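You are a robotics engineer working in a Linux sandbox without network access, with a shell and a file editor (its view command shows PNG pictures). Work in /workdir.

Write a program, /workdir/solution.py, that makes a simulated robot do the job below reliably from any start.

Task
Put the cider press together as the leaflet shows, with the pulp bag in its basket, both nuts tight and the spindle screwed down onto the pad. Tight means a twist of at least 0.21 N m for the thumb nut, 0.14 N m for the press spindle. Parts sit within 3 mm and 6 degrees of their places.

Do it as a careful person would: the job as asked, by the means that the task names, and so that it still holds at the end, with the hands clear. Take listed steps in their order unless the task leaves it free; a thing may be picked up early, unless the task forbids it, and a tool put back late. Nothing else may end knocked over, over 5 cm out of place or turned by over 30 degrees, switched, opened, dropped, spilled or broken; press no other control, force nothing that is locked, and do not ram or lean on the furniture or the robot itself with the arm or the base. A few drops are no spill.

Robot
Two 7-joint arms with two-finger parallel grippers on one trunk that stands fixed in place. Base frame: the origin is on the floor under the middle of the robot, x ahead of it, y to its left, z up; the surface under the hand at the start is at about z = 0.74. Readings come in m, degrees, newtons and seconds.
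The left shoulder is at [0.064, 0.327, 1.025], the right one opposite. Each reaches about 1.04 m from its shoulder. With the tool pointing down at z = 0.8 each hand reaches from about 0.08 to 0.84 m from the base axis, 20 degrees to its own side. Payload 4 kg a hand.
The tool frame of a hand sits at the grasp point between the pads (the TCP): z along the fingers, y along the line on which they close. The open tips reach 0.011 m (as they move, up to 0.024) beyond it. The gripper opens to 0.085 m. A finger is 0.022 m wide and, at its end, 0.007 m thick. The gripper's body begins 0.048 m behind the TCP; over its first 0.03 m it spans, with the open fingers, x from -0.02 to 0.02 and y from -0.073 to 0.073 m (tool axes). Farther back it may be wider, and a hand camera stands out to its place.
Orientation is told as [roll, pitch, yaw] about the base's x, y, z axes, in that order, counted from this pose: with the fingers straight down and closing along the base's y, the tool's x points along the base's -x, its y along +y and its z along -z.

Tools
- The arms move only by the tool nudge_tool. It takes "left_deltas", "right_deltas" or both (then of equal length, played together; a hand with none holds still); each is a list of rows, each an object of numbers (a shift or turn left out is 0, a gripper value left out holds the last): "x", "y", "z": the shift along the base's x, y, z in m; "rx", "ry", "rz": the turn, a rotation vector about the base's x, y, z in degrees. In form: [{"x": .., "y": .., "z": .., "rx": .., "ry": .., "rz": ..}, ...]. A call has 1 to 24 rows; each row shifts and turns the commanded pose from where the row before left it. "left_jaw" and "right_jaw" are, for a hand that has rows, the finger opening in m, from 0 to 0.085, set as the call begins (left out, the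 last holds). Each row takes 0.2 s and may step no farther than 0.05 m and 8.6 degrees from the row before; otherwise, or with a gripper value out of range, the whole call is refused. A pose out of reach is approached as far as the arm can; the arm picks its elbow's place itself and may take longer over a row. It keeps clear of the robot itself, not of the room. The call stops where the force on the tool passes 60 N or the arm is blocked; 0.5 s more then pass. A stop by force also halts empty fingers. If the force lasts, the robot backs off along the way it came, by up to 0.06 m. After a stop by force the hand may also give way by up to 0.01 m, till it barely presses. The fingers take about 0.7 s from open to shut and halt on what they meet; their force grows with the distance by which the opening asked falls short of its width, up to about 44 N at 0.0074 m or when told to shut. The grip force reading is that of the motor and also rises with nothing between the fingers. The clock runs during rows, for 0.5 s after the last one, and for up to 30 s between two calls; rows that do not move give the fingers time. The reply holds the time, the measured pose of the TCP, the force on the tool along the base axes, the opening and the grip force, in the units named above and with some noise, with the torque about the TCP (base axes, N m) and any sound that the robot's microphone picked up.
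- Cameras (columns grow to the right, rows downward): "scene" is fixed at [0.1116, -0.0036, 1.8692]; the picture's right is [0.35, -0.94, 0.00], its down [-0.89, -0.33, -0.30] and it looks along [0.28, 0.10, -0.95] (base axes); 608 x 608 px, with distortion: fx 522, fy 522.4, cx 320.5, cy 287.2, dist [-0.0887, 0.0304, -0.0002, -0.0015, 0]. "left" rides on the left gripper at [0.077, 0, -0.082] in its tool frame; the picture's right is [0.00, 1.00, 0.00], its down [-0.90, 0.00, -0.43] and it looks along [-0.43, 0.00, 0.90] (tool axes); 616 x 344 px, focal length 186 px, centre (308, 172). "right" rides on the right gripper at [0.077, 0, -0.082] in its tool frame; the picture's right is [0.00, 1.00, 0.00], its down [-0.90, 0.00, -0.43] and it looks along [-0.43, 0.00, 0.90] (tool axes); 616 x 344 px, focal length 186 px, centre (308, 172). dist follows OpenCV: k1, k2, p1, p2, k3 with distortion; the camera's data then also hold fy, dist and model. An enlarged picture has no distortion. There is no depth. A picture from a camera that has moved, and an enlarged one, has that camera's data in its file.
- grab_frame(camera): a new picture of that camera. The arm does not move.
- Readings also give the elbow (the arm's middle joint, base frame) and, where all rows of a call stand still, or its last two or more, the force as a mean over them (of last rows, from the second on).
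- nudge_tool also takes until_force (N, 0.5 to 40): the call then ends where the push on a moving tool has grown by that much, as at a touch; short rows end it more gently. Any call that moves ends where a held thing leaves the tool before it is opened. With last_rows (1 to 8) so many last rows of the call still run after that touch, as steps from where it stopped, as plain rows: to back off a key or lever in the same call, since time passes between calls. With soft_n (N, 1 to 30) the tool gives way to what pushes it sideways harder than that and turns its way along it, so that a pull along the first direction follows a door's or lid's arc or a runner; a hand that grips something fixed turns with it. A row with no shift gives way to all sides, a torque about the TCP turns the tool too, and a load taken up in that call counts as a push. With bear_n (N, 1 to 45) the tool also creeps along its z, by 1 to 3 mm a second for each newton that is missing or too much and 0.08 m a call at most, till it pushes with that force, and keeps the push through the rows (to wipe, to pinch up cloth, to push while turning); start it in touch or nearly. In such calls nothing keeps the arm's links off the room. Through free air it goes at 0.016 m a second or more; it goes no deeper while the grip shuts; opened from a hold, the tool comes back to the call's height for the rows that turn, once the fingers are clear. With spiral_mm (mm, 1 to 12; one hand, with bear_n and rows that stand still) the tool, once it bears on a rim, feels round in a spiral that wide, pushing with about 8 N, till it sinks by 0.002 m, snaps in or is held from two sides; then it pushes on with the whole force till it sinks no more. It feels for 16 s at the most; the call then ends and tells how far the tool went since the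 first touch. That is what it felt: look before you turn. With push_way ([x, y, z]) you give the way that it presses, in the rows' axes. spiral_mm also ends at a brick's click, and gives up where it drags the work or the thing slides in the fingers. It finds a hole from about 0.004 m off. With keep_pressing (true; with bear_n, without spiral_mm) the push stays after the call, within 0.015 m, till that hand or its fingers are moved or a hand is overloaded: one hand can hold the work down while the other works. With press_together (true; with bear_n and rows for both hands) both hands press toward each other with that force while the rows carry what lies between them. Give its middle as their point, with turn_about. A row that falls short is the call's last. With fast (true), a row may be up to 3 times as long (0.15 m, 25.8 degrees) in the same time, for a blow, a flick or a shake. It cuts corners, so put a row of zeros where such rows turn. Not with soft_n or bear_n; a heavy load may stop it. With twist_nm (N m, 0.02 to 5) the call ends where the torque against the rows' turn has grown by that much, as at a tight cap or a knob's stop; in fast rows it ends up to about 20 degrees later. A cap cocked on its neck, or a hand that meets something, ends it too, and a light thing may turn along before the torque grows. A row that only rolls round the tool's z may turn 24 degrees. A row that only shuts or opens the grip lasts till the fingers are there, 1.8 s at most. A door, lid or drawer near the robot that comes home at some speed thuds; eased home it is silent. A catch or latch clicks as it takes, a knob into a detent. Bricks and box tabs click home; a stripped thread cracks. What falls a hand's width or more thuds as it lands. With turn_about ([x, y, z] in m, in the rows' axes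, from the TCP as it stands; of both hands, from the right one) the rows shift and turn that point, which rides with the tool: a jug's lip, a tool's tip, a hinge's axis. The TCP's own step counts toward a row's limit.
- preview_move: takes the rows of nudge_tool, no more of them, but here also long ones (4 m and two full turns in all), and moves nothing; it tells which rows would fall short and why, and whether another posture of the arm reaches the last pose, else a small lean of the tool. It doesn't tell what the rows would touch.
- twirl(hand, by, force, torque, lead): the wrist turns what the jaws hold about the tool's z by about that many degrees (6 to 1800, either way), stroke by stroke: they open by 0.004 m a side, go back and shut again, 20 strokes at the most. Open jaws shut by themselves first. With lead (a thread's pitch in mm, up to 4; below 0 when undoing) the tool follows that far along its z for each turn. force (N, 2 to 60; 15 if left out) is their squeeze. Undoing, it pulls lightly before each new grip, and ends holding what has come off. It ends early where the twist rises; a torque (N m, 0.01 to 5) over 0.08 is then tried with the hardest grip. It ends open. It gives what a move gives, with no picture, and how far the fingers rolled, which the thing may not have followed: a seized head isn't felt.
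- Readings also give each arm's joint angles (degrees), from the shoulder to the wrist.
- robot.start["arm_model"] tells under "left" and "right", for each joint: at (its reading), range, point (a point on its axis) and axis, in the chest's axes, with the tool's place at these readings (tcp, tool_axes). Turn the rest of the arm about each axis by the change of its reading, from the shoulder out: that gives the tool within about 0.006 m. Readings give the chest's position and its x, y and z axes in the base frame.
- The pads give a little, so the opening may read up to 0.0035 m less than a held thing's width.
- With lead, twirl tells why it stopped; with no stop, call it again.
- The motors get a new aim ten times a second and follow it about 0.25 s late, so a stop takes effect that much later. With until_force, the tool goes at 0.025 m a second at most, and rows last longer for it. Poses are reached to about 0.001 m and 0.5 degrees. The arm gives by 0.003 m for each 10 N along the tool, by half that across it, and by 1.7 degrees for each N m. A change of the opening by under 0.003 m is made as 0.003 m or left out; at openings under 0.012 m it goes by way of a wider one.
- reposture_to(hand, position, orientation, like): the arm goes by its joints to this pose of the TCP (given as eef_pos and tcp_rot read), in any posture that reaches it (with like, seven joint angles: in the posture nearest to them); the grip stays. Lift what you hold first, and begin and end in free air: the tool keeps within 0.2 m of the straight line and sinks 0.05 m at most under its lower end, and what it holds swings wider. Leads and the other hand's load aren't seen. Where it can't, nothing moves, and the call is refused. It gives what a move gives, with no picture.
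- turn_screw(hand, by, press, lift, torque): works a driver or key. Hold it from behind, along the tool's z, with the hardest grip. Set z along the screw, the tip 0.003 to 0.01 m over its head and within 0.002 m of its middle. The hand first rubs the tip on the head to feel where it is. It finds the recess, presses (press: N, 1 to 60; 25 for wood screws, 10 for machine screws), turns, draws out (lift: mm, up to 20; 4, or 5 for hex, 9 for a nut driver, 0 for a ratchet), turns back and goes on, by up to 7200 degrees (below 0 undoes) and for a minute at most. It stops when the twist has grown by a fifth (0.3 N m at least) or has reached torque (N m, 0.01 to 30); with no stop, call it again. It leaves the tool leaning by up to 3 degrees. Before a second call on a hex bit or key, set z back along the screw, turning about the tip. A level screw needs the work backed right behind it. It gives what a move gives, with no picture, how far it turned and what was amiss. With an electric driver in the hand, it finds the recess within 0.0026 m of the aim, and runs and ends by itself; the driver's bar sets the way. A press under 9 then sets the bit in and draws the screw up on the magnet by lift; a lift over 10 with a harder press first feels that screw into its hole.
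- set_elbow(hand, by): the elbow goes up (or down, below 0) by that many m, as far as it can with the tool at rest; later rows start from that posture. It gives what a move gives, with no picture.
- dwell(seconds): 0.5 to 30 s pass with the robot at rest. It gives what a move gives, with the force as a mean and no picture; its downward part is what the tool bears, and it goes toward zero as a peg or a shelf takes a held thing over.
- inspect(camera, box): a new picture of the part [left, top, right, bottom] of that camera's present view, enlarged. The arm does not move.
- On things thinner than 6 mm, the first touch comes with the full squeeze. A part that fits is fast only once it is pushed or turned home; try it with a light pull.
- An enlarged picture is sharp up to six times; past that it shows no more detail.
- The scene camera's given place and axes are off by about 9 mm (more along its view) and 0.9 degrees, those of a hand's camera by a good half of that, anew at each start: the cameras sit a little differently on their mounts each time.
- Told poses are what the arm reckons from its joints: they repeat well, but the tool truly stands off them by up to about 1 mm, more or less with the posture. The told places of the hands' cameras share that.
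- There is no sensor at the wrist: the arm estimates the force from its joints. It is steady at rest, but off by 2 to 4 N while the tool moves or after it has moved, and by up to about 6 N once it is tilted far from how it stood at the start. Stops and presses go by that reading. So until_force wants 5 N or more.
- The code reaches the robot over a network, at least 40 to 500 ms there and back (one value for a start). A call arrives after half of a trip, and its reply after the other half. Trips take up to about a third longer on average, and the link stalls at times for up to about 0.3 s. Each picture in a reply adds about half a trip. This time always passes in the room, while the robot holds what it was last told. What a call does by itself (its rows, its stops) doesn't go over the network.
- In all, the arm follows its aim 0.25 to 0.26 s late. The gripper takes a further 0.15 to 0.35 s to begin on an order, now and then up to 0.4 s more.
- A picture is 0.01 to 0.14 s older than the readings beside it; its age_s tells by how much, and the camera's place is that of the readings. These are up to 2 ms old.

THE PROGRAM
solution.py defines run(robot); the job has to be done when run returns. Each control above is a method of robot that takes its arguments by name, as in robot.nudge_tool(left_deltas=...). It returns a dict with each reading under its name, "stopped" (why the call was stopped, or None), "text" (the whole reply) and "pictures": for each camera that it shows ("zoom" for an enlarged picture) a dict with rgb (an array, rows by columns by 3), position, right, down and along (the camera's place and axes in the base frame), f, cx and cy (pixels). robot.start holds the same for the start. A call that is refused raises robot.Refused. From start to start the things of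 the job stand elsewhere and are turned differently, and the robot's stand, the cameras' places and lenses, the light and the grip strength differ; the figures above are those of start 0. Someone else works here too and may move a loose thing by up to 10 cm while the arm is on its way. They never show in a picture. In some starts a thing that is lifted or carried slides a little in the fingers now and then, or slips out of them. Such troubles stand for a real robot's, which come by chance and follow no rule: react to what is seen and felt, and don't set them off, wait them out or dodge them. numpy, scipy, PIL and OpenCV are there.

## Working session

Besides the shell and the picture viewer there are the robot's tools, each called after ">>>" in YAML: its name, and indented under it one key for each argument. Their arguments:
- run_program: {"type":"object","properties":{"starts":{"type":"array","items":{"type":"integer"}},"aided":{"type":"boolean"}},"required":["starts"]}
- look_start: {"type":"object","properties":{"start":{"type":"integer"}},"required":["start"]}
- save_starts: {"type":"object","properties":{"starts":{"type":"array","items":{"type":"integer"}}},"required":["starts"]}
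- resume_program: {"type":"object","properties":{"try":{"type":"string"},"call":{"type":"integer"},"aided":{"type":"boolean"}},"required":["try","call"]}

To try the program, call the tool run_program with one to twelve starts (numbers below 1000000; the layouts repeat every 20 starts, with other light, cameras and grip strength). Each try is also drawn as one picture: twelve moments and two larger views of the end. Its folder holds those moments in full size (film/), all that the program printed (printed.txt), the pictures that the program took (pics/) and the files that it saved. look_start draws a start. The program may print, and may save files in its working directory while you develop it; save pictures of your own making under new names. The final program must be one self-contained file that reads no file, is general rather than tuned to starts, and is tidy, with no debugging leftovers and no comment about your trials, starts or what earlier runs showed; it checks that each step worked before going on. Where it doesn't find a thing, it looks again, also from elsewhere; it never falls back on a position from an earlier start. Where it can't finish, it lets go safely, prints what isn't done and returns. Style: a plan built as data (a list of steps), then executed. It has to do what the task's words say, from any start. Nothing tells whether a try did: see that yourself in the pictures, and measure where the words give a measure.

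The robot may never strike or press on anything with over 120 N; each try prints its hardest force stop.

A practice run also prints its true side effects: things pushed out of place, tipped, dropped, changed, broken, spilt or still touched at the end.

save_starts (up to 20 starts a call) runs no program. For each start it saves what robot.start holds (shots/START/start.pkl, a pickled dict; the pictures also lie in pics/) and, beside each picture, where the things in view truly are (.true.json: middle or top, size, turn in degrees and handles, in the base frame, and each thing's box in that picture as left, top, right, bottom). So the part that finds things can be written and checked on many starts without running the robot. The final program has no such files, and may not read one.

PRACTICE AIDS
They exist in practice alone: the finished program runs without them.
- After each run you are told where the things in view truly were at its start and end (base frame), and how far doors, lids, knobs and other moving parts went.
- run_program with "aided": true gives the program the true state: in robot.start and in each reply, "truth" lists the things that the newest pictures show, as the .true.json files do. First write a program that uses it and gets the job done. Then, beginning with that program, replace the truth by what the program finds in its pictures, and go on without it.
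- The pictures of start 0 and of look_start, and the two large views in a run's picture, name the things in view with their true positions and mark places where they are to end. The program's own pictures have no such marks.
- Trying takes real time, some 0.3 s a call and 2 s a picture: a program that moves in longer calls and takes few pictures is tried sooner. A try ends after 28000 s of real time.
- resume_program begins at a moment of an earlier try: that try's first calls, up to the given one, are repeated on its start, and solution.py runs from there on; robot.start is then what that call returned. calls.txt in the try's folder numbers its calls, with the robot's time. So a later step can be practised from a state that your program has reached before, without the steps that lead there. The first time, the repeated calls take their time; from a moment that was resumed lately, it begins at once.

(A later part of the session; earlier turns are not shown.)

```bash
cd /workdir && cat src/e_arm.py
```

```text
# ---------------------------------------------------------------- arms

class Setback(Exception):
    """A step did not go as it should; it may be tried again."""


class Missing(Setback):
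    complaint = "is not where it should be"

    def __init__(self, thing):
        super().__init__(f"the {thing.kind.name} {self.complaint}")
        self.thing = thing


class Dropped(Missing):
    complaint = "slipped out of the fingers"


def tool_pose(position, yaw, pitch=0.0):
    """The tool pointing down, its fingers swung away from its camera by pitch, then turned by yaw."""
    return frame(position, turn([0, -pitch, 0]) @ TOOL_DOWN, yaw)


def drawn_back(tool):
    """Where a hand goes after letting go, before it rises: one that leans far must back away."""
    return shifted(tool, -0.04 * unit(tool[:3, 2] * [1, 1, 0.3])) if lean_of(tool) > 30 else tool


def swung(tool, axis, yaws):
    """A tool pose turned by these angles about the vertical through another pose."""
    return [frame(axis[:3, 3], yaw=yaw) @ frame(-axis[:3, 3]) @ tool for yaw in yaws]


def spin_of(start, goal):
    """The turn about the vertical from one pose to another."""
    change = Rotation.from_matrix(goal[:3, :3] @ start[:3, :3].T).as_quat()
    return wrap(2 * math.degrees(math.atan2(change[2], change[3])))


def between(start, goal, laps=0, step=0.04, angle=8.0):
    """Poses from start to goal on a straight line, with so many extra turns about the vertical."""
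    spin = spin_of(start, goal) + 360 * laps
    swing = rotvec(turn([0, 0, -spin]) @ goal[:3, :3] @ start[:3, :3].T)
    shift = goal[:3, 3] - start[:3, 3]
    count = max(1, math.ceil(np.linalg.norm(shift) / step), math.ceil(math.hypot(spin, *swing) / angle))
    return [frame(start[:3, 3] + shift * s, turn(swing * s) @ start[:3, :3], spin * s)
            for s in np.arange(1, count + 1) / count]


class Linkage:
    """The joints of one arm."""

    def __init__(self, model, chest):
        self.zero, self.limits = np.array(model["at"]), np.array(model["range"]) + [2, -2]
        self.limits[3, 0] = 12          # with a straight elbow the arm follows a path badly
        self.limits[4] = -130, 130      # beyond this the wrist has flipped over
        self.easy = self.limits + np.outer((5, 5, 5, 2, 60, 3, 20), (1, -1))
        self.points = apply(chest, model["point"])
        self.axes = unit(np.array(model["axis"]) @ chest[:3, :3].T)
        self.tool = chest @ frame(model["tcp"], Rotation.from_matrix(np.array(model["tool_axes"]).T).as_matrix())
        self.wrist = apply(inverse(self.tool), self.points[5])
        bent = [self.forward(np.r_[self.zero[:3], elbow, self.zero[4:]])[1] for elbow in self.easy[3, ::-1]]
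        self.span = [np.linalg.norm(points[5] - points[1]) for points in bent]

    def spans(self, pose):
        """Whether the wrist of a tool pose is neither too near the shoulder nor too far from it."""
        return self.span[0] < np.linalg.norm(apply(pose, self.wrist) - self.points[1]) < self.span[1]

    def forward(self, joints):
        """Tool pose, and the joints' points and axes."""
        chain, points, axes = np.eye(4), [], []
        for point, axis, spin in zip(self.points, self.axes, turn(self.axes * (joints - self.zero)[:, None])):
            points.append(apply(chain, point))
            axes.append(chain[:3, :3] @ axis)
            chain = chain @ frame(point - spin @ point, spin)
        return chain @ self.tool, np.array(points), np.array(axes)

    def solve(self, goal, joints, swivel=None, rounds=12):
        """Joints near the given ones that reach the goal, or None; swivel sets the third joint."""
        joints = np.array(joints, float)
        for _ in range(rounds):
            pose, points, axes = self.forward(joints)
            error = np.r_[goal[:3, 3] - pose[:3, 3], 0.3 * np.radians(rotvec(goal[:3, :3] @ pose[:3, :3].T))]
            jacobian = np.r_[np.cross(axes, pose[:3, 3] - points).T, 0.3 * axes.T]
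            if swivel is not None:
                error = np.r_[error, 0.1 * math.radians(swivel - joints[2])]
                jacobian = np.r_[jacobian, 0.1 * np.eye(7)[2:3]]
            if np.linalg.norm(error) < 1e-3:
                return joints
            change = jacobian.T @ np.linalg.solve(jacobian @ jacobian.T + 1e-4 * np.eye(len(error)), error)
            joints += np.degrees(change * min(1.0, 0.5 / np.abs(change).max()))
        return None

    def follows(self, path, joints, limits, room):
        """Whether the arm can go along a path within these limits, its forearm clear of the room."""
        for pose in path:
            joints = self.solve(pose, joints)
            if joints is None or (joints < limits[:, 0]).any() or (joints > limits[:, 1]).any():
                return False
            points = self.forward(joints)[1]
            if room.gap(room.vast, np.eye(4), np.linspace(points[3], points[5], 6)) < 0.06:
                return False
        return True


class Arm:
    """One arm with its hand and camera."""

    def __init__(self, robot, side, scene):
        self.robot, self.side, self.scene = robot, side, scene
        self.sign = 1 if side == "left" else -1
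        start = robot.start
        chest = frame(start["chest position"], np.array(start["chest axes"]).T)
        self.linkage = Linkage(start["arm_model"][side], chest)
        self.shoulder = self.linkage.points[1]
        self.home = tool_pose([0.42, 0.45 * self.sign, 1.08], 90 * self.sign)
        self.home_joints = self.linkage.solve(self.home, [-35, 12, -25, 88, 5, 80, 100], -25, 60)
        self.mount = np.eye(4)
        self.offset = start[side + "_eef_pos"] - View(start["pictures"][side], self.mount, 0.085).tool[:3, 3]
        self.held, self.hold, self.grip, self.held_width = None, None, None, 0.0
        self.note(start)
        self.aim = self.pose

    def note(self, reply):
        """Take in the readings of a reply."""
        def reading(name):
            return np.array(reply[f"{self.side}_{name}"])
        rotation = Rotation.from_euler("xyz", reading("tcp_rot"), degrees=True).as_matrix() @ TOOL_DOWN
        self.pose = frame(reading("eef_pos") - self.offset, rotation)
        self.joints, self.opening = reading("joint angles"), float(reading("gripper_width"))
        self.reply = reply
        if self.held:
            self.held.pose = self.pose @ self.hold
            if self.opening < self.held_width - 0.004:
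                lost, self.held = self.held, None
                lost.held = False
                self.aim = self.pose
                raise Dropped(lost)

    def error(self, goal):
        """The shift (m) and the turn (degrees) that are missing to a pose."""
        return goal[:3, 3] - self.pose[:3, 3], rotvec(goal[:3, :3] @ self.pose[:3, :3].T)

    def play(self, path, opening=None, **options):
        """Run along these poses; False if the arm was stopped or fell short."""
        if opening is not None and not self.held:
            options[self.side + "_jaw"] = float(opening)
        for first in range(0, len(path), 24):
            rows = []
            for pose in path[first:first + 24]:
                step = np.r_[pose[:3, 3] - self.aim[:3, 3], rotvec(pose[:3, :3] @ self.aim[:3, :3].T)]
                rows.append(dict(zip(("x", "y", "z", "rx", "ry", "rz"), step.tolist())))
                self.aim = pose
            self.note(self.robot.nudge_tool(**{self.side + "_deltas": rows}, **options))
            shift, spin = self.error(self.aim)
            if self.reply["stopped"] or np.linalg.norm(shift) > 0.012 or np.linalg.norm(spin) > 4:
                self.aim = self.pose
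                return False
        return True

    def glide(self, goal, opening=None, step=0.02):
        """Go straight to a pose through free air."""
        if not self.play(between(self.aim, goal, step=step), opening):
            raise Setback(f"the {self.side} arm was held up")

    def settle(self, goal):
        """Take out what is left of the error to a pose."""
        for count in range(4):
            shift, spin = self.error(goal)
            slack = 1 + count / 3
            if np.linalg.norm(shift * [1, 1, 0.4]) < 0.0004 * slack and np.linalg.norm(spin) < 0.35 * slack:
                return
            self.glide(frame(self.aim[:3, 3] + 0.8 * shift, turn(0.8 * spin) @ self.aim[:3, :3]))

    def feel(self, goal, force=8, step=0.004, **options):
        """Go straight toward a pose until something is touched; True if something was."""
        return not self.play(between(self.aim, goal, step=step), until_force=force, **options)

    def jaws(self, opening):
        self.play([self.aim], opening)

    def twirl(self, thread):
        """Turn what stands between the fingers down its thread, two turns at the most; True if it got tight."""
        self.note(self.robot.twirl(hand=self.side, by=720, force=15, torque=thread.torque, lead=thread.pitch))
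        self.aim = self.pose
        return "torque asked for" in (self.reply["stopped"] or "")

    def wrench(self, torque):
        """Turn what stands between the fingers a little way with the hardest grip; True if it resists with this torque."""
        self.jaws(0.0)
        self.play([self.aim @ frame(yaw=yaw) for yaw in range(2, 50, 2)], twist_nm=torque)
        return "torque grew" in (self.reply["stopped"] or "")

    def dots(self, opening):
        """Points on the hand and on what it holds."""
        load = [apply(self.hold, self.held.kind.dots)] if self.held else []
        return np.concatenate([*hand_dots(round(opening, 3)), *load])

    def route(self, goal, opening=0.0):
        """A path to a pose over all that is in the way, or None; what the hand holds is kept low."""
        start, room = self.aim, self.scene.room()
        dots = self.dots(self.opening if self.held else max(self.opening, opening))
        ends = np.array([start[2, 3], goal[2, 3]])
        wrist = self.joints[6] - self.sign * (spin_of(start, goal) - wrap(self.bearing(goal) - self.bearing(start)))
        for laps in (n for n in (0, 1, -1) if abs(wrist - 360 * self.sign * n) < 200):
            across = [start, *between(start, goal, laps, 0.03)]
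            least = maximum_filter1d([room.least_height(pose, dots) for pose in across], 3)
            least[[0, -1]] = np.maximum(least[[0, -1]], ends)
            slopes = 0.035 * np.abs(np.arange(len(across)) - np.arange(len(across))[:, None])
            floors = [ends.min(), np.linspace(*ends, len(across)), ends.max() + 0.05, ends.max() + 0.12]
            for floor in floors if self.held else floors[1:] + floors[:1]:
                heights = (np.maximum(least, floor) - slopes).max(1)
                over = [at_height(pose, z) for pose, z in zip(across, heights)]
                path = (between(start, over[0], step=0.025) * bool(heights[0] > ends[0]) + over[1:]
                        + between(over[-1], goal, step=0.025) * bool(heights[-1] > ends[1]))
                if self.linkage.follows(path, self.joints, self.linkage.limits, room):
                    return path
        return None

    def wrist_at(self, pose):
        """About where the last joint stands at a pose."""
        spin = spin_of(self.home, pose) - wrap(self.bearing(pose) - self.bearing(self.home))
        return wrap(self.home_joints[6] - self.sign * spin)

    def reaches(self, path):
        """Whether the arm can follow these poses in its usual posture, with room to spare."""
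        if not all(map(self.linkage.spans, path)):
            return False
        laps = round((self.home_joints[6] - self.wrist_at(path[0])) * self.sign / 360 - spin_of(self.home, path[0]) / 360)
        joints = self.home_joints
        for pose in between(self.home, path[0], laps, 0.15, 30):
            joints = self.linkage.solve(pose, joints)
            if joints is None:
                return False
        return self.linkage.follows(path, joints, self.linkage.easy, self.scene.room())

    def bearing(self, pose):
        """The direction from the shoulder to a pose."""
        return math.degrees(math.atan2(*(pose[:3, 3] - self.shoulder)[1::-1]))

    def travel(self, goal, opening=None):
        """Go to a pose, clear of the things on the table."""
        path = self.route(goal, opening or 0.0)
        if path is None:
            self.go_home()
            path = self.route(goal, opening or 0.0)
        if path is None:
            raise Setback(f"the {self.side} arm finds no way")
        if not self.play(path, opening):
            raise Setback(f"the {self.side} arm was held up")

    def rise(self, least=0.0):
        """Lift the hand straight up, clear of what is round it."""
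        self.play(between(self.aim, self.above(raised(self.aim, least)), step=0.015))
        if np.linalg.norm(self.error(self.aim)[0]) > 0.0013:
            self.aim = self.pose

    def above(self, pose, opening=None):
        """A pose, raised till the hand is well clear there."""
        dots = self.dots(self.opening if opening is None else opening)
        return at_height(pose, max(pose[2, 3], self.scene.room().least_height(pose, dots)))

    def go_home(self):
        """Go aside, and into the usual posture."""
        lifted = at_height(self.aim, max(self.aim[2, 3], self.home[2, 3]))
        self.play(self.route(self.home) or between(self.aim, lifted, step=0.025))
        if np.abs(self.joints - self.home_joints).max() > 12:
            angles = Rotation.from_matrix(self.home[:3, :3] @ TOOL_DOWN).as_euler("xyz", degrees=True)
            self.note(self.robot.reposture_to(hand=self.side, position=(self.home[:3, 3] + self.offset).tolist(),
                                              orientation=angles.tolist(), like=self.home_joints.tolist()))
            self.aim = self.pose

    def window_on(self, points):
        """The part of the camera's view that holds these points."""
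        local = apply(inverse(self.pose @ MOUNT @ self.mount), points)
        pixels = (local[:, :2] / local[:, 2:].clip(0.01) * FOCAL + FULL_VIEW / 2).clip(0, FULL_VIEW)
        half = FULL_VIEW / 2 * ((np.ptp(pixels, axis=0) + 20) / FULL_VIEW).max().clip(1 / 5, 1)
        middle = ((pixels.min(0) + pixels.max(0)) / 2).clip(half, FULL_VIEW - half)
        return [*(middle - half), *(middle + half)]

    def picture(self, window=(0, 0, *FULL_VIEW)):
        """A picture of a part of the camera's view."""
        reply = self.robot.inspect(camera=self.side, box=[round(edge) for edge in window])
        load = [(self.held.kind.shape, self.hold)] if self.held else []
        return View(reply["pictures"]["zoom"], self.mount, self.opening, load)

    def look_at(self, shape, pose):
        """A close picture of a shape, with room for it to be a little off."""
        corners = apply(pose, shape.corners())
        return self.picture(self.window_on(np.concatenate([corners + shift for shift in (0.005, -0.005)])))

    def face(self, point, distance, yaw, pitches=(0, 12, -12, 24, -24, 36, -36)):
        """Bring the camera to look at a point; False if it cannot get there."""
        for pitch in pitches:
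            pose = tool_pose([0, 0, 0], yaw, pitch)
            pose = shifted(pose, point - apply(pose @ MOUNT, turn([12, 0, 0]) @ UP * distance))
            if self.above(pose, 0.085)[2, 3] <= pose[2, 3] + 0.002 and self.route(pose, 0.085):
                self.travel(pose, 0.085)
                return True
        return False
```

```bash
cd /workdir && sed -n 1,300p src/f_work.py
```

```text
# ---------------------------------------------------------------- the work

@dataclasses.dataclass
class Thread:
    pitch: float                        # mm
    length: float                       # how far above its seat the part begins to be screwed
    depth: float                        # how far the turning fingers reach down past the part's top
    torque: float
    stroke: float = 270                 # how far it is turned before it is first let go


@dataclasses.dataclass(eq=False)
class Place:
    """Where and how a thing is set down."""
    kind: Kind
    on: Kind                            # None for the table
    seat: np.ndarray                    # the thing's pose in the frame of what it goes on
    lead: float = 0.0                   # how far above the point of letting go the two first meet
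    slack: float = 0.0035               # how much too high it may be let go
    lean: float = 17                    # how far the hand may lean there
    any_turn: bool = False
    search: bool = False                # whether the way in may be felt for in a spiral
    aims: tuple = ((0, 0),) * 3         # how far beside the place seen each try aims (tool axes)
    mark: Shape = None                  # what shows the place best, in the frame of the seat
    stands: tuple = ((0.013, 0.011, -0.006), (0, 0, 0))     # from where the hand looks at it (tool axes)
    thread: Thread = None

    def viewpoints(self, tool):
        """The poses from which the hand looks at the place before it goes down to a tool pose."""
        return [raised(tool, self.lead + 0.015) @ frame(offset) for offset in self.stands]

    def entries(self, seat):
        """The poses in which a thing may be let go, for a seat in the base frame."""
        turns = [frame(yaw=yaw) for yaw in range(0, 360, 15)] if self.any_turn else self.kind.turns()
        return [raised(seat, self.thread.length if self.thread else 0.0) @ spin for spin in turns]


@dataclasses.dataclass
class Grasp:
    arm: Arm
    grip: Grip
    tool: np.ndarray
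    place: Place


WIDE_TO_FINE = (8, 6, 4, 3, 2, 1.5, 1.2)
YAWS = (0, 30, -30, 60, -60, 90, -90, 120, -120, 150, -150, 180)
RACK_HOLE = Place(SPINDLE, RACK, frame([0, 0.072, 0.006]), 0.021, 0.012, 60, any_turn=True, search=True,
                  mark=Shape([], box((-9, 9), (-9, 9), (19, 20)), rectangle((-6.6, 6.6), (-6.6, 6.6), 21)),
                  stands=((0, 0.035, 0), (0, -0.03, 0)))


def on_table(kind, pose, any_turn=False):
    return Place(kind, None, pose, slack=0.012, lean=60, any_turn=any_turn)


def bite(tool, depth):
    """Where the middle of the tips goes from a point (tool axes), for their lowest corner to be so far below it."""
    sine, cosine = abs(tool[2, 0]), -tool[2, 2]
    along = (depth - 0.011 * sine) / cosine
    if along > 0.002 or sine < 0.5:
        return along * UP
    return np.array([math.copysign(0.011 - (depth - 0.002 * cosine) / sine, tool[2, 0]), 0, 0.002])


def unlikeness(a, b):
    """The difference of two poses, a degree counting as much as a millimetre."""
    return np.linalg.norm(rotvec(a[:3, :3] @ b[:3, :3].T)) + 1000 * apart(a, b)


def most_like(poses, pose):
    """That of the poses which is turned most nearly like a given one."""
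    return min(poses, key=lambda other: np.linalg.norm(other[:3, :3] - pose[:3, :3]))


class Job:
    def __init__(self, robot):
        self.robot, self.scene = robot, Scene()
        self.arms = [Arm(robot, side, self.scene) for side in ("left", "right")]
        self.scans = itertools.cycle([(0.48, 90), (0.38, 120), (0.54, 60)])
        self.views, self.outline, self.failed_grasps = [], None, []

    def support(self, place):
        return self.scene.of(place.on)[0] if place.on else None

    def seat(self, place):
        return self.support(place).pose @ place.seat if place.on else place.seat

    def nearest_arms(self, thing):
        """The arms that may go to a thing, the nearer one first."""
        arms = [arm for arm in self.arms if arm.sign * thing.pose[1, 3] > -0.25]
        return sorted(arms, key=lambda arm: -arm.sign * thing.pose[1, 3])

    def make_room(self, arm):
        """Send the other arm aside."""
        for other in self.arms:
            if other is not arm and apart(other.aim, other.home) > 0.01:
                other.go_home()

    # ------------------------------------------------------------ looking

    def scan(self, arm, x, yaw):
        """Pictures of this arm's half of the table."""
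        self.make_room(arm)
        views = []
        for y, pitch in ((0.49, -3), (0.27, -12), (0.04, -12)):
            pose = tool_pose([0, 0, 0], arm.sign * yaw, pitch)
            pose = shifted(pose, [x, arm.sign * y, 1.14] - apply(pose @ MOUNT, [0, 0, 0]))
            if arm.route(pose, 0.085):
                arm.travel(pose, 0.085)
                views.append(arm.picture((90, 0, 526, 244)))
        return views

    def calibrate(self, arm, views):
        """Find how the camera sits on the hand, from the finger pads and from views round the base."""
        pads = []
        for opening, window in ((0.085, (160, 160, 456, 325)), (0.06, (180, 165, 436, 308))):
            arm.jaws(opening)
            pads.append(arm.picture(window))
        mount_by_pads(pads)
        base = self.scene.search(BASE, views)
        if base is None:
            raise Setback("the press base is not to be seen")
        middle, round_views = apply(base, [0, 0, 0.05]), []
        for yaw in (30, 130, 215, 300):
            if arm.face(middle, 0.33, arm.bearing(base) + arm.sign * yaw):
                round_views.append(arm.picture(arm.window_on(apply(base, BASE.shape.corners() * [0.9, 0.9, 0.6]))))
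        if len(round_views) < 2:
            raise Setback(f"the {arm.side} camera cannot get round the press base")
        base = mount_by_turns(round_views, [refine(BASE, base, [view], (), 12)[0] for view in round_views])
        if fit(BASE.shape, base, round_views + views[-1:], (3, 3, 1, 0, 0, 1), pad_views=pads,
               widths=(4, 3, 3, 2, 2, 1.5, 1.2, 1.2, 1.2))[1] < 0.45:
            raise Setback(f"the {arm.side} camera's views do not agree")

    def survey(self):
        """Calibrate the cameras and find all that is on the table; each time from another viewpoint."""
        scene, viewpoint = self.scene, next(self.scans)
        self.clear_hands()
        for arm in self.arms:
            views = self.scan(arm, *viewpoint)
            self.calibrate(arm, views)
            self.views += views
        for kind, count in INVENTORY:
            while len(scene.of(kind)) < count and scene.add(kind, self.views):
                pass
            if len(scene.of(kind)) < count and kind is not APPLE:
                raise Setback(f"no {kind.name} is to be seen")
        self.outline = cv2.convexHull(np.float32([t.pose[:2, 3] for t in scene.things if t.kind is not APPLE]))
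        scene.surveyed = True

    def look_round(self, arm, thing, distance, radius):
        """Pictures of a thing and what is round it, from two sides."""
        self.make_room(arm)
        middle, views = middle_of(thing.kind, thing.pose), []
        middle[2] = middle[2] if thing.on else min(middle[2], TABLE + 0.05)
        square = middle + np.array([(-1, -1, 0), (-1, 1, 0), (1, -1, 0), (1, 1, 0)]) * radius
        for yaw in (120, 230, 180, 60, 300):
            if len(views) < 2 and arm.face(middle, distance, arm.bearing(thing.pose) + arm.sign * yaw):
                views.append(arm.picture(arm.window_on(square)))
        return views

    def locate(self, thing, views):
        """Find a thing in these views, near where it was."""
        scene = self.scene
        root, *others = scene.supports(thing)
        pose = scene.search(root.kind, views, Grid.about(root.pose, 0.27), [root, *scene.carried_by(root)],
                            root.pose, bool(root.arm))
        if pose is None:
            raise Missing(root)
        scene.move(root, pose)
        for other in others:
            self.relocate(other, views, 3)

    def relocate(self, thing, views, span):
        """Correct the pose of a thing that cannot be far off."""
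        pose, share = refine(thing.kind, thing.pose, views, self.scene.solids(thing), span)
        if share < thing.kind.sure - 0.1 * (thing.kind is BAG):     # the basket hides most of the bag
            raise Missing(thing)
        self.scene.move(thing, pose)

    def check_hold(self, arm, view):
        """See how the thing sits in the fingers: it may have slid down, tilted or rolled."""
        kind, pose, best = arm.held.kind, view.tool @ arm.hold, 0.0
        axes = frame(apply(view.tool, UP * (reach_of_tips(arm.opening) - arm.grip.depth / 2000)), yaw=yaw_of(view.tool))
        shifts, tilts, rolls = (starts if kind.play[k] > 1 else (0,) for k, starts in
                                ((0, (0, -2, 2)), (4, (0, -4, 4)), (5, range(-24, 25, 8))))
        for slide, shift, tilt, roll in itertools.product((0, 3, 6, 9, 12), shifts, tilts, rolls):
            start = nudged(pose, axes, np.array([shift, 0, -slide, 0, tilt, 0])) @ frame(yaw=roll)
            found, share = fit(kind.shape, start, [view], kind.play, axes)
            change = inverse(axes) @ found @ inverse(pose) @ axes
            cost = np.abs(np.r_[1000 * change[:3, 3], rotvec(change[:3, :3])]) @ [0.015, 0, 0.004, 0.015, 0.025, 0.003]
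            if share * (1 - cost) > best:
                arm.hold, best = inverse(view.tool) @ found, share * (1 - cost)

    # ------------------------------------------------------------ choosing

    def landings(self, arm, thing, place, hold, opening):
        """Tool poses that bring a thing to its place, best first."""
        room = self.scene.room(thing)
        tools = [entry @ inverse(hold) for entry in place.entries(self.seat(place))]
        tools = [t for t in tools if t[2, 2] < 0 and lean_of(t) <= place.lean]
        tools = [t for t in tools if abs(t[2, 1]) < min(abs(other[2, 1]) for other in tools) + 0.1]
        wrist = -arm.sign * place.thread.stroke / 2 if place.thread else 20
        for tool in sorted(tools, key=lambda t: abs(arm.wrist_at(t) - wrist)):
            turns = swung(tool, tool @ hold, np.linspace(0, -place.thread.stroke, 7)) if place.thread else [tool]
            path = [*place.viewpoints(tool), *turns, drawn_back(turns[-1]), raised(drawn_back(turns[-1]), 0.05)]
            if min(room.gap(room.near, pose, hand_dots(opening)[1]) for pose in path) > 0.004 and arm.reaches(path):
                yield tool

    def landing(self, arm, place):
        """The best tool pose that brings what the arm holds to a place, or None."""
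        tools = itertools.islice(self.landings(arm, arm.held, place, arm.hold, arm.grip.opening / 1000), 4)
        return min(tools, key=lambda tool: not arm.route(arm.above(raised(tool, place.lead + 0.015))), default=None)

    def approaches(self, arm, thing, near):
        """Grips and tool poses for taking a thing, best first, each with a key that its turned likes share."""
        kind, options = thing.kind, []
        turns, grips = kind.turns() if level(thing.pose) else [np.eye(4)], kind.rest_at(thing.pose).grips
        floor = floor_under(kind, thing.pose)
        for (rank, grip), spin, flip in itertools.product(enumerate(grips), turns, (0, 180)):
            point = apply(thing.pose @ spin, np.array(grip.point) / 1000)
            across = (thing.pose @ spin)[:3, :3] @ grip.across
            depth = min(grip.depth / 1000, point[2] - floor - 0.0015)
            for order, pitch in enumerate(grip.pitches):
                tool = tool_pose(point, math.degrees(math.atan2(-across[0], across[1])) + flip, pitch)
                tool = tool @ frame(bite(tool, depth) - UP * reach_of_tips(grip.width / 1000))
                failures = sum(unlikeness(tool, other) < 20 for other in self.failed_grasps)
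                cost = 60 * ((order + 1) // 2) + 10 * rank + abs(arm.wrist_at(tool) - 20) + 150 * failures
                cost -= 15000 * point[2] * upright(thing.pose)
                if near is not None or failures < 2:
                    options.append((cost if near is None else unlikeness(tool, near), grip, tool, (rank, flip, pitch)))
        return [option[1:] for option in sorted(options, key=lambda option: option[0])]

    def grasp_for(self, arm, thing, place, near=None):
        """The best way for this arm to take a thing and bring it to a place, or None; if given, near a tool pose."""
        room, lands = self.scene.room(thing, thing.on), {}
        for grip, tool, key in self.approaches(arm, thing, near):
            opening = grip.opening / 1000
            ends, rest = hand_dots(opening)
            if not lands.get(key, True) or room.gap(room.tight, tool, ends) < 0.0005 or room.gap(room.near, tool, rest) < 0.004:
                continue
            if key not in lands:
                lands[key] = next(self.landings(arm, thing, place, inverse(tool) @ thing.pose, opening), None) is not None
            if lands[key] and arm.reaches([raised(tool, 0.06), tool]):
                return Grasp(arm, grip, tool, place)
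        return None

    def direct_grasp(self, thing, place):
        """A grasp that brings a thing to its place, or that stands it up; None if there is none."""
        arms = self.nearest_arms(thing)
        ways = [(arm, place) for arm in arms] + [(arms[0], stage) for stage in self.stand_ups(thing, arms[0])]
        return next(filter(None, (self.grasp_for(arm, thing, stage) for arm, stage in ways)), None)

    def choose(self, thing, place):
        """A direct grasp, or else one that moves the thing to where there is a direct one."""
        arm = self.nearest_arms(thing)[0]
        staged = (self.grasp_for(arm, thing, stage) for stage in self.stages(thing, place, arm))
        grasp = self.direct_grasp(thing, place) or next(filter(None, staged), None)
        if grasp is None:
            raise Setback(f"there is no way to take the {thing.kind.name}")
        return grasp

    def spots(self, thing, rest, arm, yaws=YAWS):
        """Poses of a rest in the roomiest parts of the table, turned by these yaws."""
        room = self.scene.room(thing)
        free = cv2.distanceTransform(np.uint8(room.tight < TABLE + 0.002), cv2.DIST_L2, 3) * room.grid.cell
        points = room.grid.points(0)[::10, ::10].reshape(-1, 3)
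        points = points[[cv2.pointPolygonTest(self.outline, tuple(p[:2]), False) > 0 for p in points]]
        rest = shifted(rest.pose, UP * TABLE - middle_of(thing.kind, rest.pose) * [1, 1, 0])
        radius = np.linalg.norm(apply(rest, thing.kind.dots)[:, :2], axis=1).max()
        points = points[room.grid.read(free, points) > radius + 0.02]
        for _ in range(6):
            if not len(points):
                return
            stretch = np.abs(np.linalg.norm(points[:, :2] - arm.shoulder[:2], axis=1) - 0.42)
            merit = room.grid.read(free, points).clip(0, 0.13) - 0.3 * stretch - 0.05 * np.abs(points[:, 1] - thing.pose[1, 3])
            point = points[merit.argmax()]
            points = points[np.linalg.norm(points - point, axis=1) > 0.1]
            yield from (frame(point, yaw=yaw) @ rest for yaw in yaws)

    def stand_ups(self, thing, arm):
        """Places where a thing can be stood up, or laid on its side if it is upside down."""
        kind = thing.kind
        if upright(thing.pose) and not thing.held:
            return []
        if kind is SPINDLE:
            return [RACK_HOLE]
        if thing.pose[2, 2] < -0.9:
            return [on_table(kind, pose) for pose in self.spots(thing, kind.upsets[0], arm)]
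        return [on_table(kind, pose, True) for pose in self.spots(thing, kind.rests[0], arm, (0,))]

    def stages(self, thing, place, arm):
        """Places on the table from which a thing could be taken better."""
        yaws = YAWS if thing.kind.period == 180 or not level(thing.pose) else (0,)
        for pose in self.spots(thing, thing.kind.rest_at(thing.pose), arm, yaws):
            thing.held = True
            better = self.direct_grasp(Thing(thing.kind, pose), place)
            thing.held = False
            if better:
                yield on_table(thing.kind, pose)
```

```bash
cd /workdir && sed -n 301,600p src/f_work.py; cat src/g_plan.py src/z_main.py
```

```text
    # ------------------------------------------------------------ handling

    def take(self, thing, place):
        """Pick a thing up; gives the grasp, which tells where it goes."""
        grasp = self.choose(thing, place)
        for _ in range(4):
            arm, opening, before = grasp.arm, grasp.grip.opening / 1000, thing.pose
            self.failed_grasps.append(grasp.tool)
            self.make_room(arm)
            if thing.on or upright(thing.pose) and not (thing.arm and thing.kind.upsets):
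                arm.travel(arm.above(raised(grasp.tool, grasp.grip.depth / 1000 + 0.04), opening), opening)
                self.locate(thing, [arm.picture()])
            else:
                self.locate(thing, self.look_round(arm, thing, 0.22, 0.03 + thing.kind.shape.high.max() * 0.6))
            if apart(before, thing.pose) < 0.012:
                grasp = self.grasp_for(arm, thing, grasp.place, grasp.tool)
                if grasp:
                    self.close_on(thing, grasp)
                    return grasp
            grasp = self.choose(thing, place)
        raise Setback(f"the {thing.kind.name} does not keep still")

    def close_on(self, thing, grasp):
        """Go down to a thing, grip it and lift it."""
        arm, grip, tool = grasp.arm, grasp.grip, grasp.tool
        mouth = raised(tool, grip.depth / 1000 + 0.008)
        if apart(arm.aim, tool) > 0.015 or np.linalg.norm(arm.error(tool)[1]) > 6:
            arm.travel(arm.above(mouth, grip.opening / 1000), grip.opening / 1000)
        arm.glide(at_height(tool, arm.aim[2, 3]), grip.opening / 1000)
        touched = arm.feel(mouth, step=0.005) or arm.feel(tool)
        if touched and arm.pose[2, 3] - tool[2, 3] > 0.0025:
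            arm.rise(0.02)
            raise Setback(f"the fingers met something on their way to the {thing.kind.name}")
        arm.settle(raised(tool, 0.001 * touched))
        arm.jaws(0.0)
        if abs(arm.opening + 0.001 - grip.width / 1000) > 0.004:
            arm.jaws(grip.opening / 1000)
            arm.rise(0.02)
            raise Missing(thing)
        hold = inverse(arm.pose) @ thing.pose
        hold[1, 3] -= apply(inverse(arm.pose) @ tool, [0, 0, 0])[1]
        arm.held, arm.hold, arm.grip, arm.held_width = thing, hold, grip, arm.opening
        thing.beds = ((thing.on, thing.pose),)
        thing.held, thing.on, thing.arm, self.failed_grasps = True, None, arm, []
        arm.rise(0.03)

    def line_up(self, arm, place, tool):
        """Hold the thing over its place and look at both; gives the corrected pose for the tool."""
        thing, supports = arm.held, self.scene.supports(self.support(place))
        sights = [(t.kind.shape, t.pose) for t in supports] + [(place.mark, self.seat(place))] * bool(place.mark)
        pictures = []
        for viewpoint in place.viewpoints(tool):
            arm.travel(arm.above(viewpoint))
            pictures.append([arm.look_at(*sight) for sight in [(thing.kind.shape, thing.pose), *sights]])
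        (first, second), *views = zip(*pictures)
        self.check_hold(arm, second.shared_with(first))
        for support, its_views in zip(supports, views):
            self.relocate(support, its_views, 5)
        seat = self.seat(place)
        if place.mark:
            seen = sweep(place.mark, seat, views[-1], (3, 3, 0, 0, 0, 0))
            seen, share = fit(place.mark, seen, views[-1], (2, 2, 0, 0, 0, 0 if place.any_turn else 1))
            seat = seen if share > 0.4 else seat
        return most_like([entry @ inverse(arm.hold) for entry in place.entries(seat)], tool)

    def lower(self, arm, place, tool, search):
        """Bring the held thing down to where it is let go; True if it got there."""
        arm.glide(at_height(tool, arm.aim[2, 3]))
        mouth = raised(tool, place.lead + 0.005)
        if not arm.feel(mouth, step=0.005):
            arm.settle(mouth)
            arm.feel(raised(arm.aim, -place.lead - 0.011), force=10, step=0.0025)
        if search and 0.001 < arm.pose[2, 3] - tool[2, 3] < place.lead + 0.003:
            arm.play([arm.aim] * 2, bear_n=10, spiral_mm=3, push_way=[0, 0, -1])
            arm.aim = arm.pose
        return -0.008 < arm.pose[2, 3] - tool[2, 3] < place.slack

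    def catch_thread(self, arm, place):
        """Turn the held thing under a light push; True if it then holds against a pull."""
        thing = arm.held
        top = thing.kind.shape.high * UP
        axis, tops = frame(apply(thing.pose, top)), [apply(thing.pose, top)]
        for _ in range(3):
            arm.play(swung(arm.aim, axis, np.linspace(0, -place.thread.stroke / 3, 13)[1:]), bear_n=5)
            arm.aim = at_height(arm.aim, arm.pose[2, 3])
            tops.append(apply(thing.pose, top))
        caught = frame(np.r_[np.mean(tops, 0)[:2], thing.pose[2, 3]], yaw=yaw_of(thing.pose))
        arm.glide(raised(arm.aim, 0.002))
        if not arm.feel(raised(arm.aim, place.lead + 0.006), force=7, step=0.001):
            return False
        thing.pose = caught
        return True

    def let_go(self, arm, on=None):
        thing, arm.held = arm.held, None
        thing.held, thing.on = False, on
        if not level(thing.pose):
            thing.pose = lying(thing.kind, thing.pose)
        arm.jaws(arm.grip.opening / 1000)
        if apart(arm.aim, drawn_back(arm.aim)):
            arm.glide(drawn_back(arm.aim), step=0.01)
        arm.rise(arm.grip.depth / 1000 + 0.035)

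    def put(self, arm, place):
        """Set the held thing down at a place."""
        thing, tool = arm.held, self.landing(arm, place)
        if tool is None:
            raise Setback(f"the {thing.kind.name} cannot be brought to its place like this")
        thing.beds += ((self.support(place), tool @ arm.hold),) * bool(place.on)
        for attempt, (x, y) in enumerate(place.aims):
            tool = self.line_up(arm, place, tool)
            if self.lower(arm, place, tool @ frame([x, y, 0]), place.search and attempt > 0):
                if not place.thread or self.catch_thread(arm, place):
                    return self.let_go(arm, self.support(place))
            arm.rise(0.01)
        raise Setback(f"the {thing.kind.name} does not go into its place")

    def fetch(self, thing, place):
        """Get a thing into a hand in such a way that it can go to its place; gives that arm."""
        for arm in self.arms:
            if arm.held is thing:
                return arm
        for _ in range(5):
            grasp = self.take(thing, place)
            if grasp.place is place:
                return grasp.arm
            self.put(grasp.arm, grasp.place)
            grasp.arm.go_home()
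        raise Setback(f"the {thing.kind.name} cannot be taken the right way")

    def sits(self, thing, place, views):
        """Whether these views show a thing where it belongs."""
        shape, blockers = thing.kind.shape, self.scene.solids(thing)
        seat = most_like(place.entries(self.seat(place)), thing.pose)
        thing.pose, share = refine(thing.kind, seat, views, blockers, 4)
        tipped, its_share = fit(shape, thing.pose, views, (2, 2, 2, 3, 3, 0), None, blockers, widths=WIDE_TO_FINE)
        if max(share, its_share) < 0.35:
            raise Missing(thing)
        if its_share > 1.25 * share and (lean_of(tipped) > 3 or tipped[2, 3] - seat[2, 3] > 0.003):
            thing.pose = tipped
            return False
        return apart(thing.pose, seat) < 0.003

    def touch_top(self, arm, thing, yaw):
        """Feel with shut fingers how high a thing stands."""
        tool = tool_pose(apply(thing.pose, thing.kind.shape.high * UP) + UP * reach_of_tips(0), yaw)
        arm.travel(arm.above(raised(tool, 0.012), 0.0), 0.0)
        if not arm.feel(raised(tool, -0.012), force=6, step=0.002):
            raise Missing(thing)
        thing.pose = raised(thing.pose, arm.pose[2, 3] - tool[2, 3])
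        arm.glide(raised(arm.aim, 0.008))

    # ------------------------------------------------------------ the steps

    def fit_part(self, place):
        """Bring a part to its place, or onto the start of its thread, unless it has fallen into place."""
        loose = [t for t in self.scene.of(place.kind) if t.place is None]
        thing = next((t for t in loose if t.arm), loose[0])
        there = thing.on is self.support(place)
        if not (there and (place.thread or self.sits(thing, place, self.look_round(thing.arm, thing, 0.22, 0.08)))):
            arm = self.fetch(thing, place)
            self.put(arm, place)
            if not (place.thread or self.sits(thing, place, [arm.look_at(thing.kind.shape, thing.pose)])):
                raise Setback(f"the {thing.kind.name} does not sit right")
        thing.place = place

    def tighten(self, place):
        """Run a part down its thread, till it is felt to be down and has twice resisted the twist."""
        if not any(t.place is place for t in self.scene.things):
            self.fit_part(place)
        thing, thread = next(t for t in self.scene.things if t.place is place), place.thread
        arm, grip, stops = thing.arm, thing.kind.grips[0], 0
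        yaw = arm.bearing(thing.pose) + 260
        self.make_room(arm)
        for _ in range(10):
            self.touch_top(arm, thing, yaw)
            height = thing.pose[2, 3] - self.seat(place)[2, 3]
            top = apply(thing.pose, thing.kind.shape.high * UP)
            tool = tool_pose(top + UP * (reach_of_tips(grip.width / 1000) - thread.depth), yaw)
            arm.jaws(grip.opening / 1000)
            if height < -0.0025 or arm.feel(tool):
                break
            arm.settle(tool)
            if height < 0.002 and stops and (arm.wrench(thread.torque) or stops > 1):
                arm.jaws(grip.opening / 1000)
                return arm.rise(0.03)
            stops = stops + 1 if arm.twirl(thread) else 0
            thing.pose = raised(thing.pose, arm.pose[2, 3] - tool[2, 3])
            arm.jaws(grip.opening / 1000)
            arm.glide(raised(arm.aim, thread.depth + 0.012))
        raise Missing(thing)

    def clear_hands(self):
        for arm in self.arms:
            arm.go_home()

    # ------------------------------------------------------------ setbacks

    def seek(self, thing):
        """Look for a thing that is not where it was: on what it stood on, round about, then all over the table."""
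        scene = self.scene
        root, *others = scene.supports(thing)
        arms = [arm for arm in self.arms if arm.held] or self.nearest_arms(root)
        but, fallen = [root, *scene.carried_by(root)], bool(root.arm)
        views = self.look_round(arms[0], root, 0.36, 0.22)
        pose = scene.search(root.kind, views, Grid.about(root.pose, 0.3), but, root.pose if others else None, fallen)
        if pose is None:
            viewpoint = next(self.scans)
            views = [view for arm in arms[::-1] for view in self.scan(arm, *viewpoint)]
            pose = scene.search(root.kind, views, but=but, fallen=fallen)
        if pose is None:
            raise Missing(root)
        scene.move(root, pose)
        for other in others:
            try:
                self.relocate(other, self.look_round(arms[0], other, 0.22, 0.08), 8)
            except Missing:
                if other.place and not other.place.thread:
                    raise
                other.on, other.place = None, None
                return self.seek(other)

    def park(self, arm):
        """Set down what the arm holds, so that it can be taken anew."""
        thing = arm.held
        spots = [on_table(thing.kind, pose) for rest in thing.kind.upsets for pose in self.spots(thing, rest, arm)]
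        for place in spots + self.stand_ups(thing, arm):
            if self.landing(arm, place) is not None:
                return self.put(arm, place)

    def recover(self, setback):
        """Get back to a state from which a step can be tried again."""
        if isinstance(setback, Dropped):
            thing = setback.thing
            beds = [bed for bed in thing.beds if apart(bed[1], thing.pose) < 0.025]
            thing.on, thing.pose = beds[0] if beds else (None, thing.pose)
            thing.arm.jaws(thing.arm.grip.opening / 1000)
        for arm in self.arms:
            arm.aim = arm.pose
            arm.rise()
        if isinstance(setback, Missing):
            return self.seek(setback.thing)
        for arm in self.arms:
            if arm.held:
                self.park(arm)

    def perform(self, step):
        """Do a step, trying again after setbacks."""
        setback, patience = None, 5.0
        while patience > 0:
            try:
                if setback:
                    self.recover(setback)
                return step.action(self, *step.details)
            except (Setback, self.robot.Refused) as new:
                setback = new
                patience -= 0.4 if isinstance(setback, Dropped) else 1
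                print(f"{step.text}: {setback}")
        raise setback

    def give_up(self):
        """Put down what the hands hold and take them away."""
        for arm in self.arms:
            with contextlib.suppress(Setback, self.robot.Refused):
                if arm.held:
                    self.recover(None)
            with contextlib.suppress(Setback, self.robot.Refused):
                if arm.held:
                    arm.feel(at_height(arm.aim, TABLE))
                    self.let_go(arm)
            with contextlib.suppress(Setback, self.robot.Refused):
                arm.go_home()

# ---------------------------------------------------------------- the plan

@dataclasses.dataclass
class Step:
    text: str
    action: callable
    details: tuple = ()


def fitting(text, *place, **options):
    return [Step(text, Job.fit_part, (Place(*place, **options),))]


def screwing(name, *place, **options):
    details = (Place(*place, lean=9, any_turn=True, **options),)
    return [Step(f"start {name} on its thread", Job.fit_part, details), Step(f"tighten {name}", Job.tighten, details)]


INVENTORY = [(BASE, 1), (LEAFLET, 1), (RACK, 1), (BEAM, 1), (RING, 1), (HOOP, 1), (PLATE, 1), (BAG, 1), (APPLE, 5),
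             (NUT, 2), (PAD, 1), (SPINDLE, 1)]
POST = 0.1183
ROUND_ABOUT = ((0, 0), (0.0015, 0), (-0.0015, 0), (0, 0.0013), (0, -0.0013))
ON_STUD = dict(lead=0.003, slack=0.005, search=True, mark=studs_shape([(0, 0)], 0, 10),
               stands=((-0.02, 0.012, 0), (-0.014, -0.004, 0)), thread=Thread(1.25, 0.0075, 0.0105, 0.4))
PLAN = [
    Step("find the parts", Job.survey),
    *fitting("set the pocket ring round the boss", RING, BASE, frame([0, 0, 0.036]), 0.006, search=True),
    *[step for k in range(8) for step in fitting(
        f"stand stave {k + 1} in its pocket", STAVE, RING, frame(yaw=22.5 + 45 * k) @ frame([0.054, 0, 0.004], yaw=90),
        0.02, 0.006, aims=ROUND_ABOUT)],
    *fitting("set the top hoop on the staves", HOOP, RING, frame([0, 0, 0.078]), 0.018, 0.009),
    *fitting("put the pulp bag in the basket", BAG, BASE, frame([0, 0, 0.042]), 0.09, 0.005),
    *fitting("lay the pressing plate on the bag", PLATE, BASE, frame([0, 0, 0.108]), 0.03),
    *fitting("set the pressure pad on the plate", PAD, PLATE, frame([0, 0, 0.024]), 0.007, aims=ROUND_ABOUT),
    *fitting("lay the cross beam over the studs", BEAM, BASE, frame([0, 0, 0.156]), 0.025, search=True,
             mark=studs_shape([(-1000 * POST, 0), (1000 * POST, 0)], 2, 26), stands=((0.025, 0.045, 0), (0.015, -0.045, 0))),
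    *screwing("the first thumb nut", NUT, BEAM, frame([POST, 0, 0.016]), **ON_STUD),
    *screwing("the second thumb nut", NUT, BEAM, frame([-POST, 0, 0.016]), **ON_STUD),
    *screwing("the spindle", SPINDLE, BEAM, frame([0, 0, -0.0078]), 0.006, aims=ROUND_ABOUT,
              thread=Thread(4, 0.0178, 0.0048, 0.3)),
    Step("take the hands away", Job.clear_hands),
]

def run(robot):
    job = Job(robot)
    for done, step in enumerate(PLAN):
        try:
            job.perform(step)
        except Exception as reason:
            print(f"Stopped: {reason}. Not done: " + "; ".join(step.text for step in PLAN[done:]))
            return job.give_up()
    print("The press is put together.")
```

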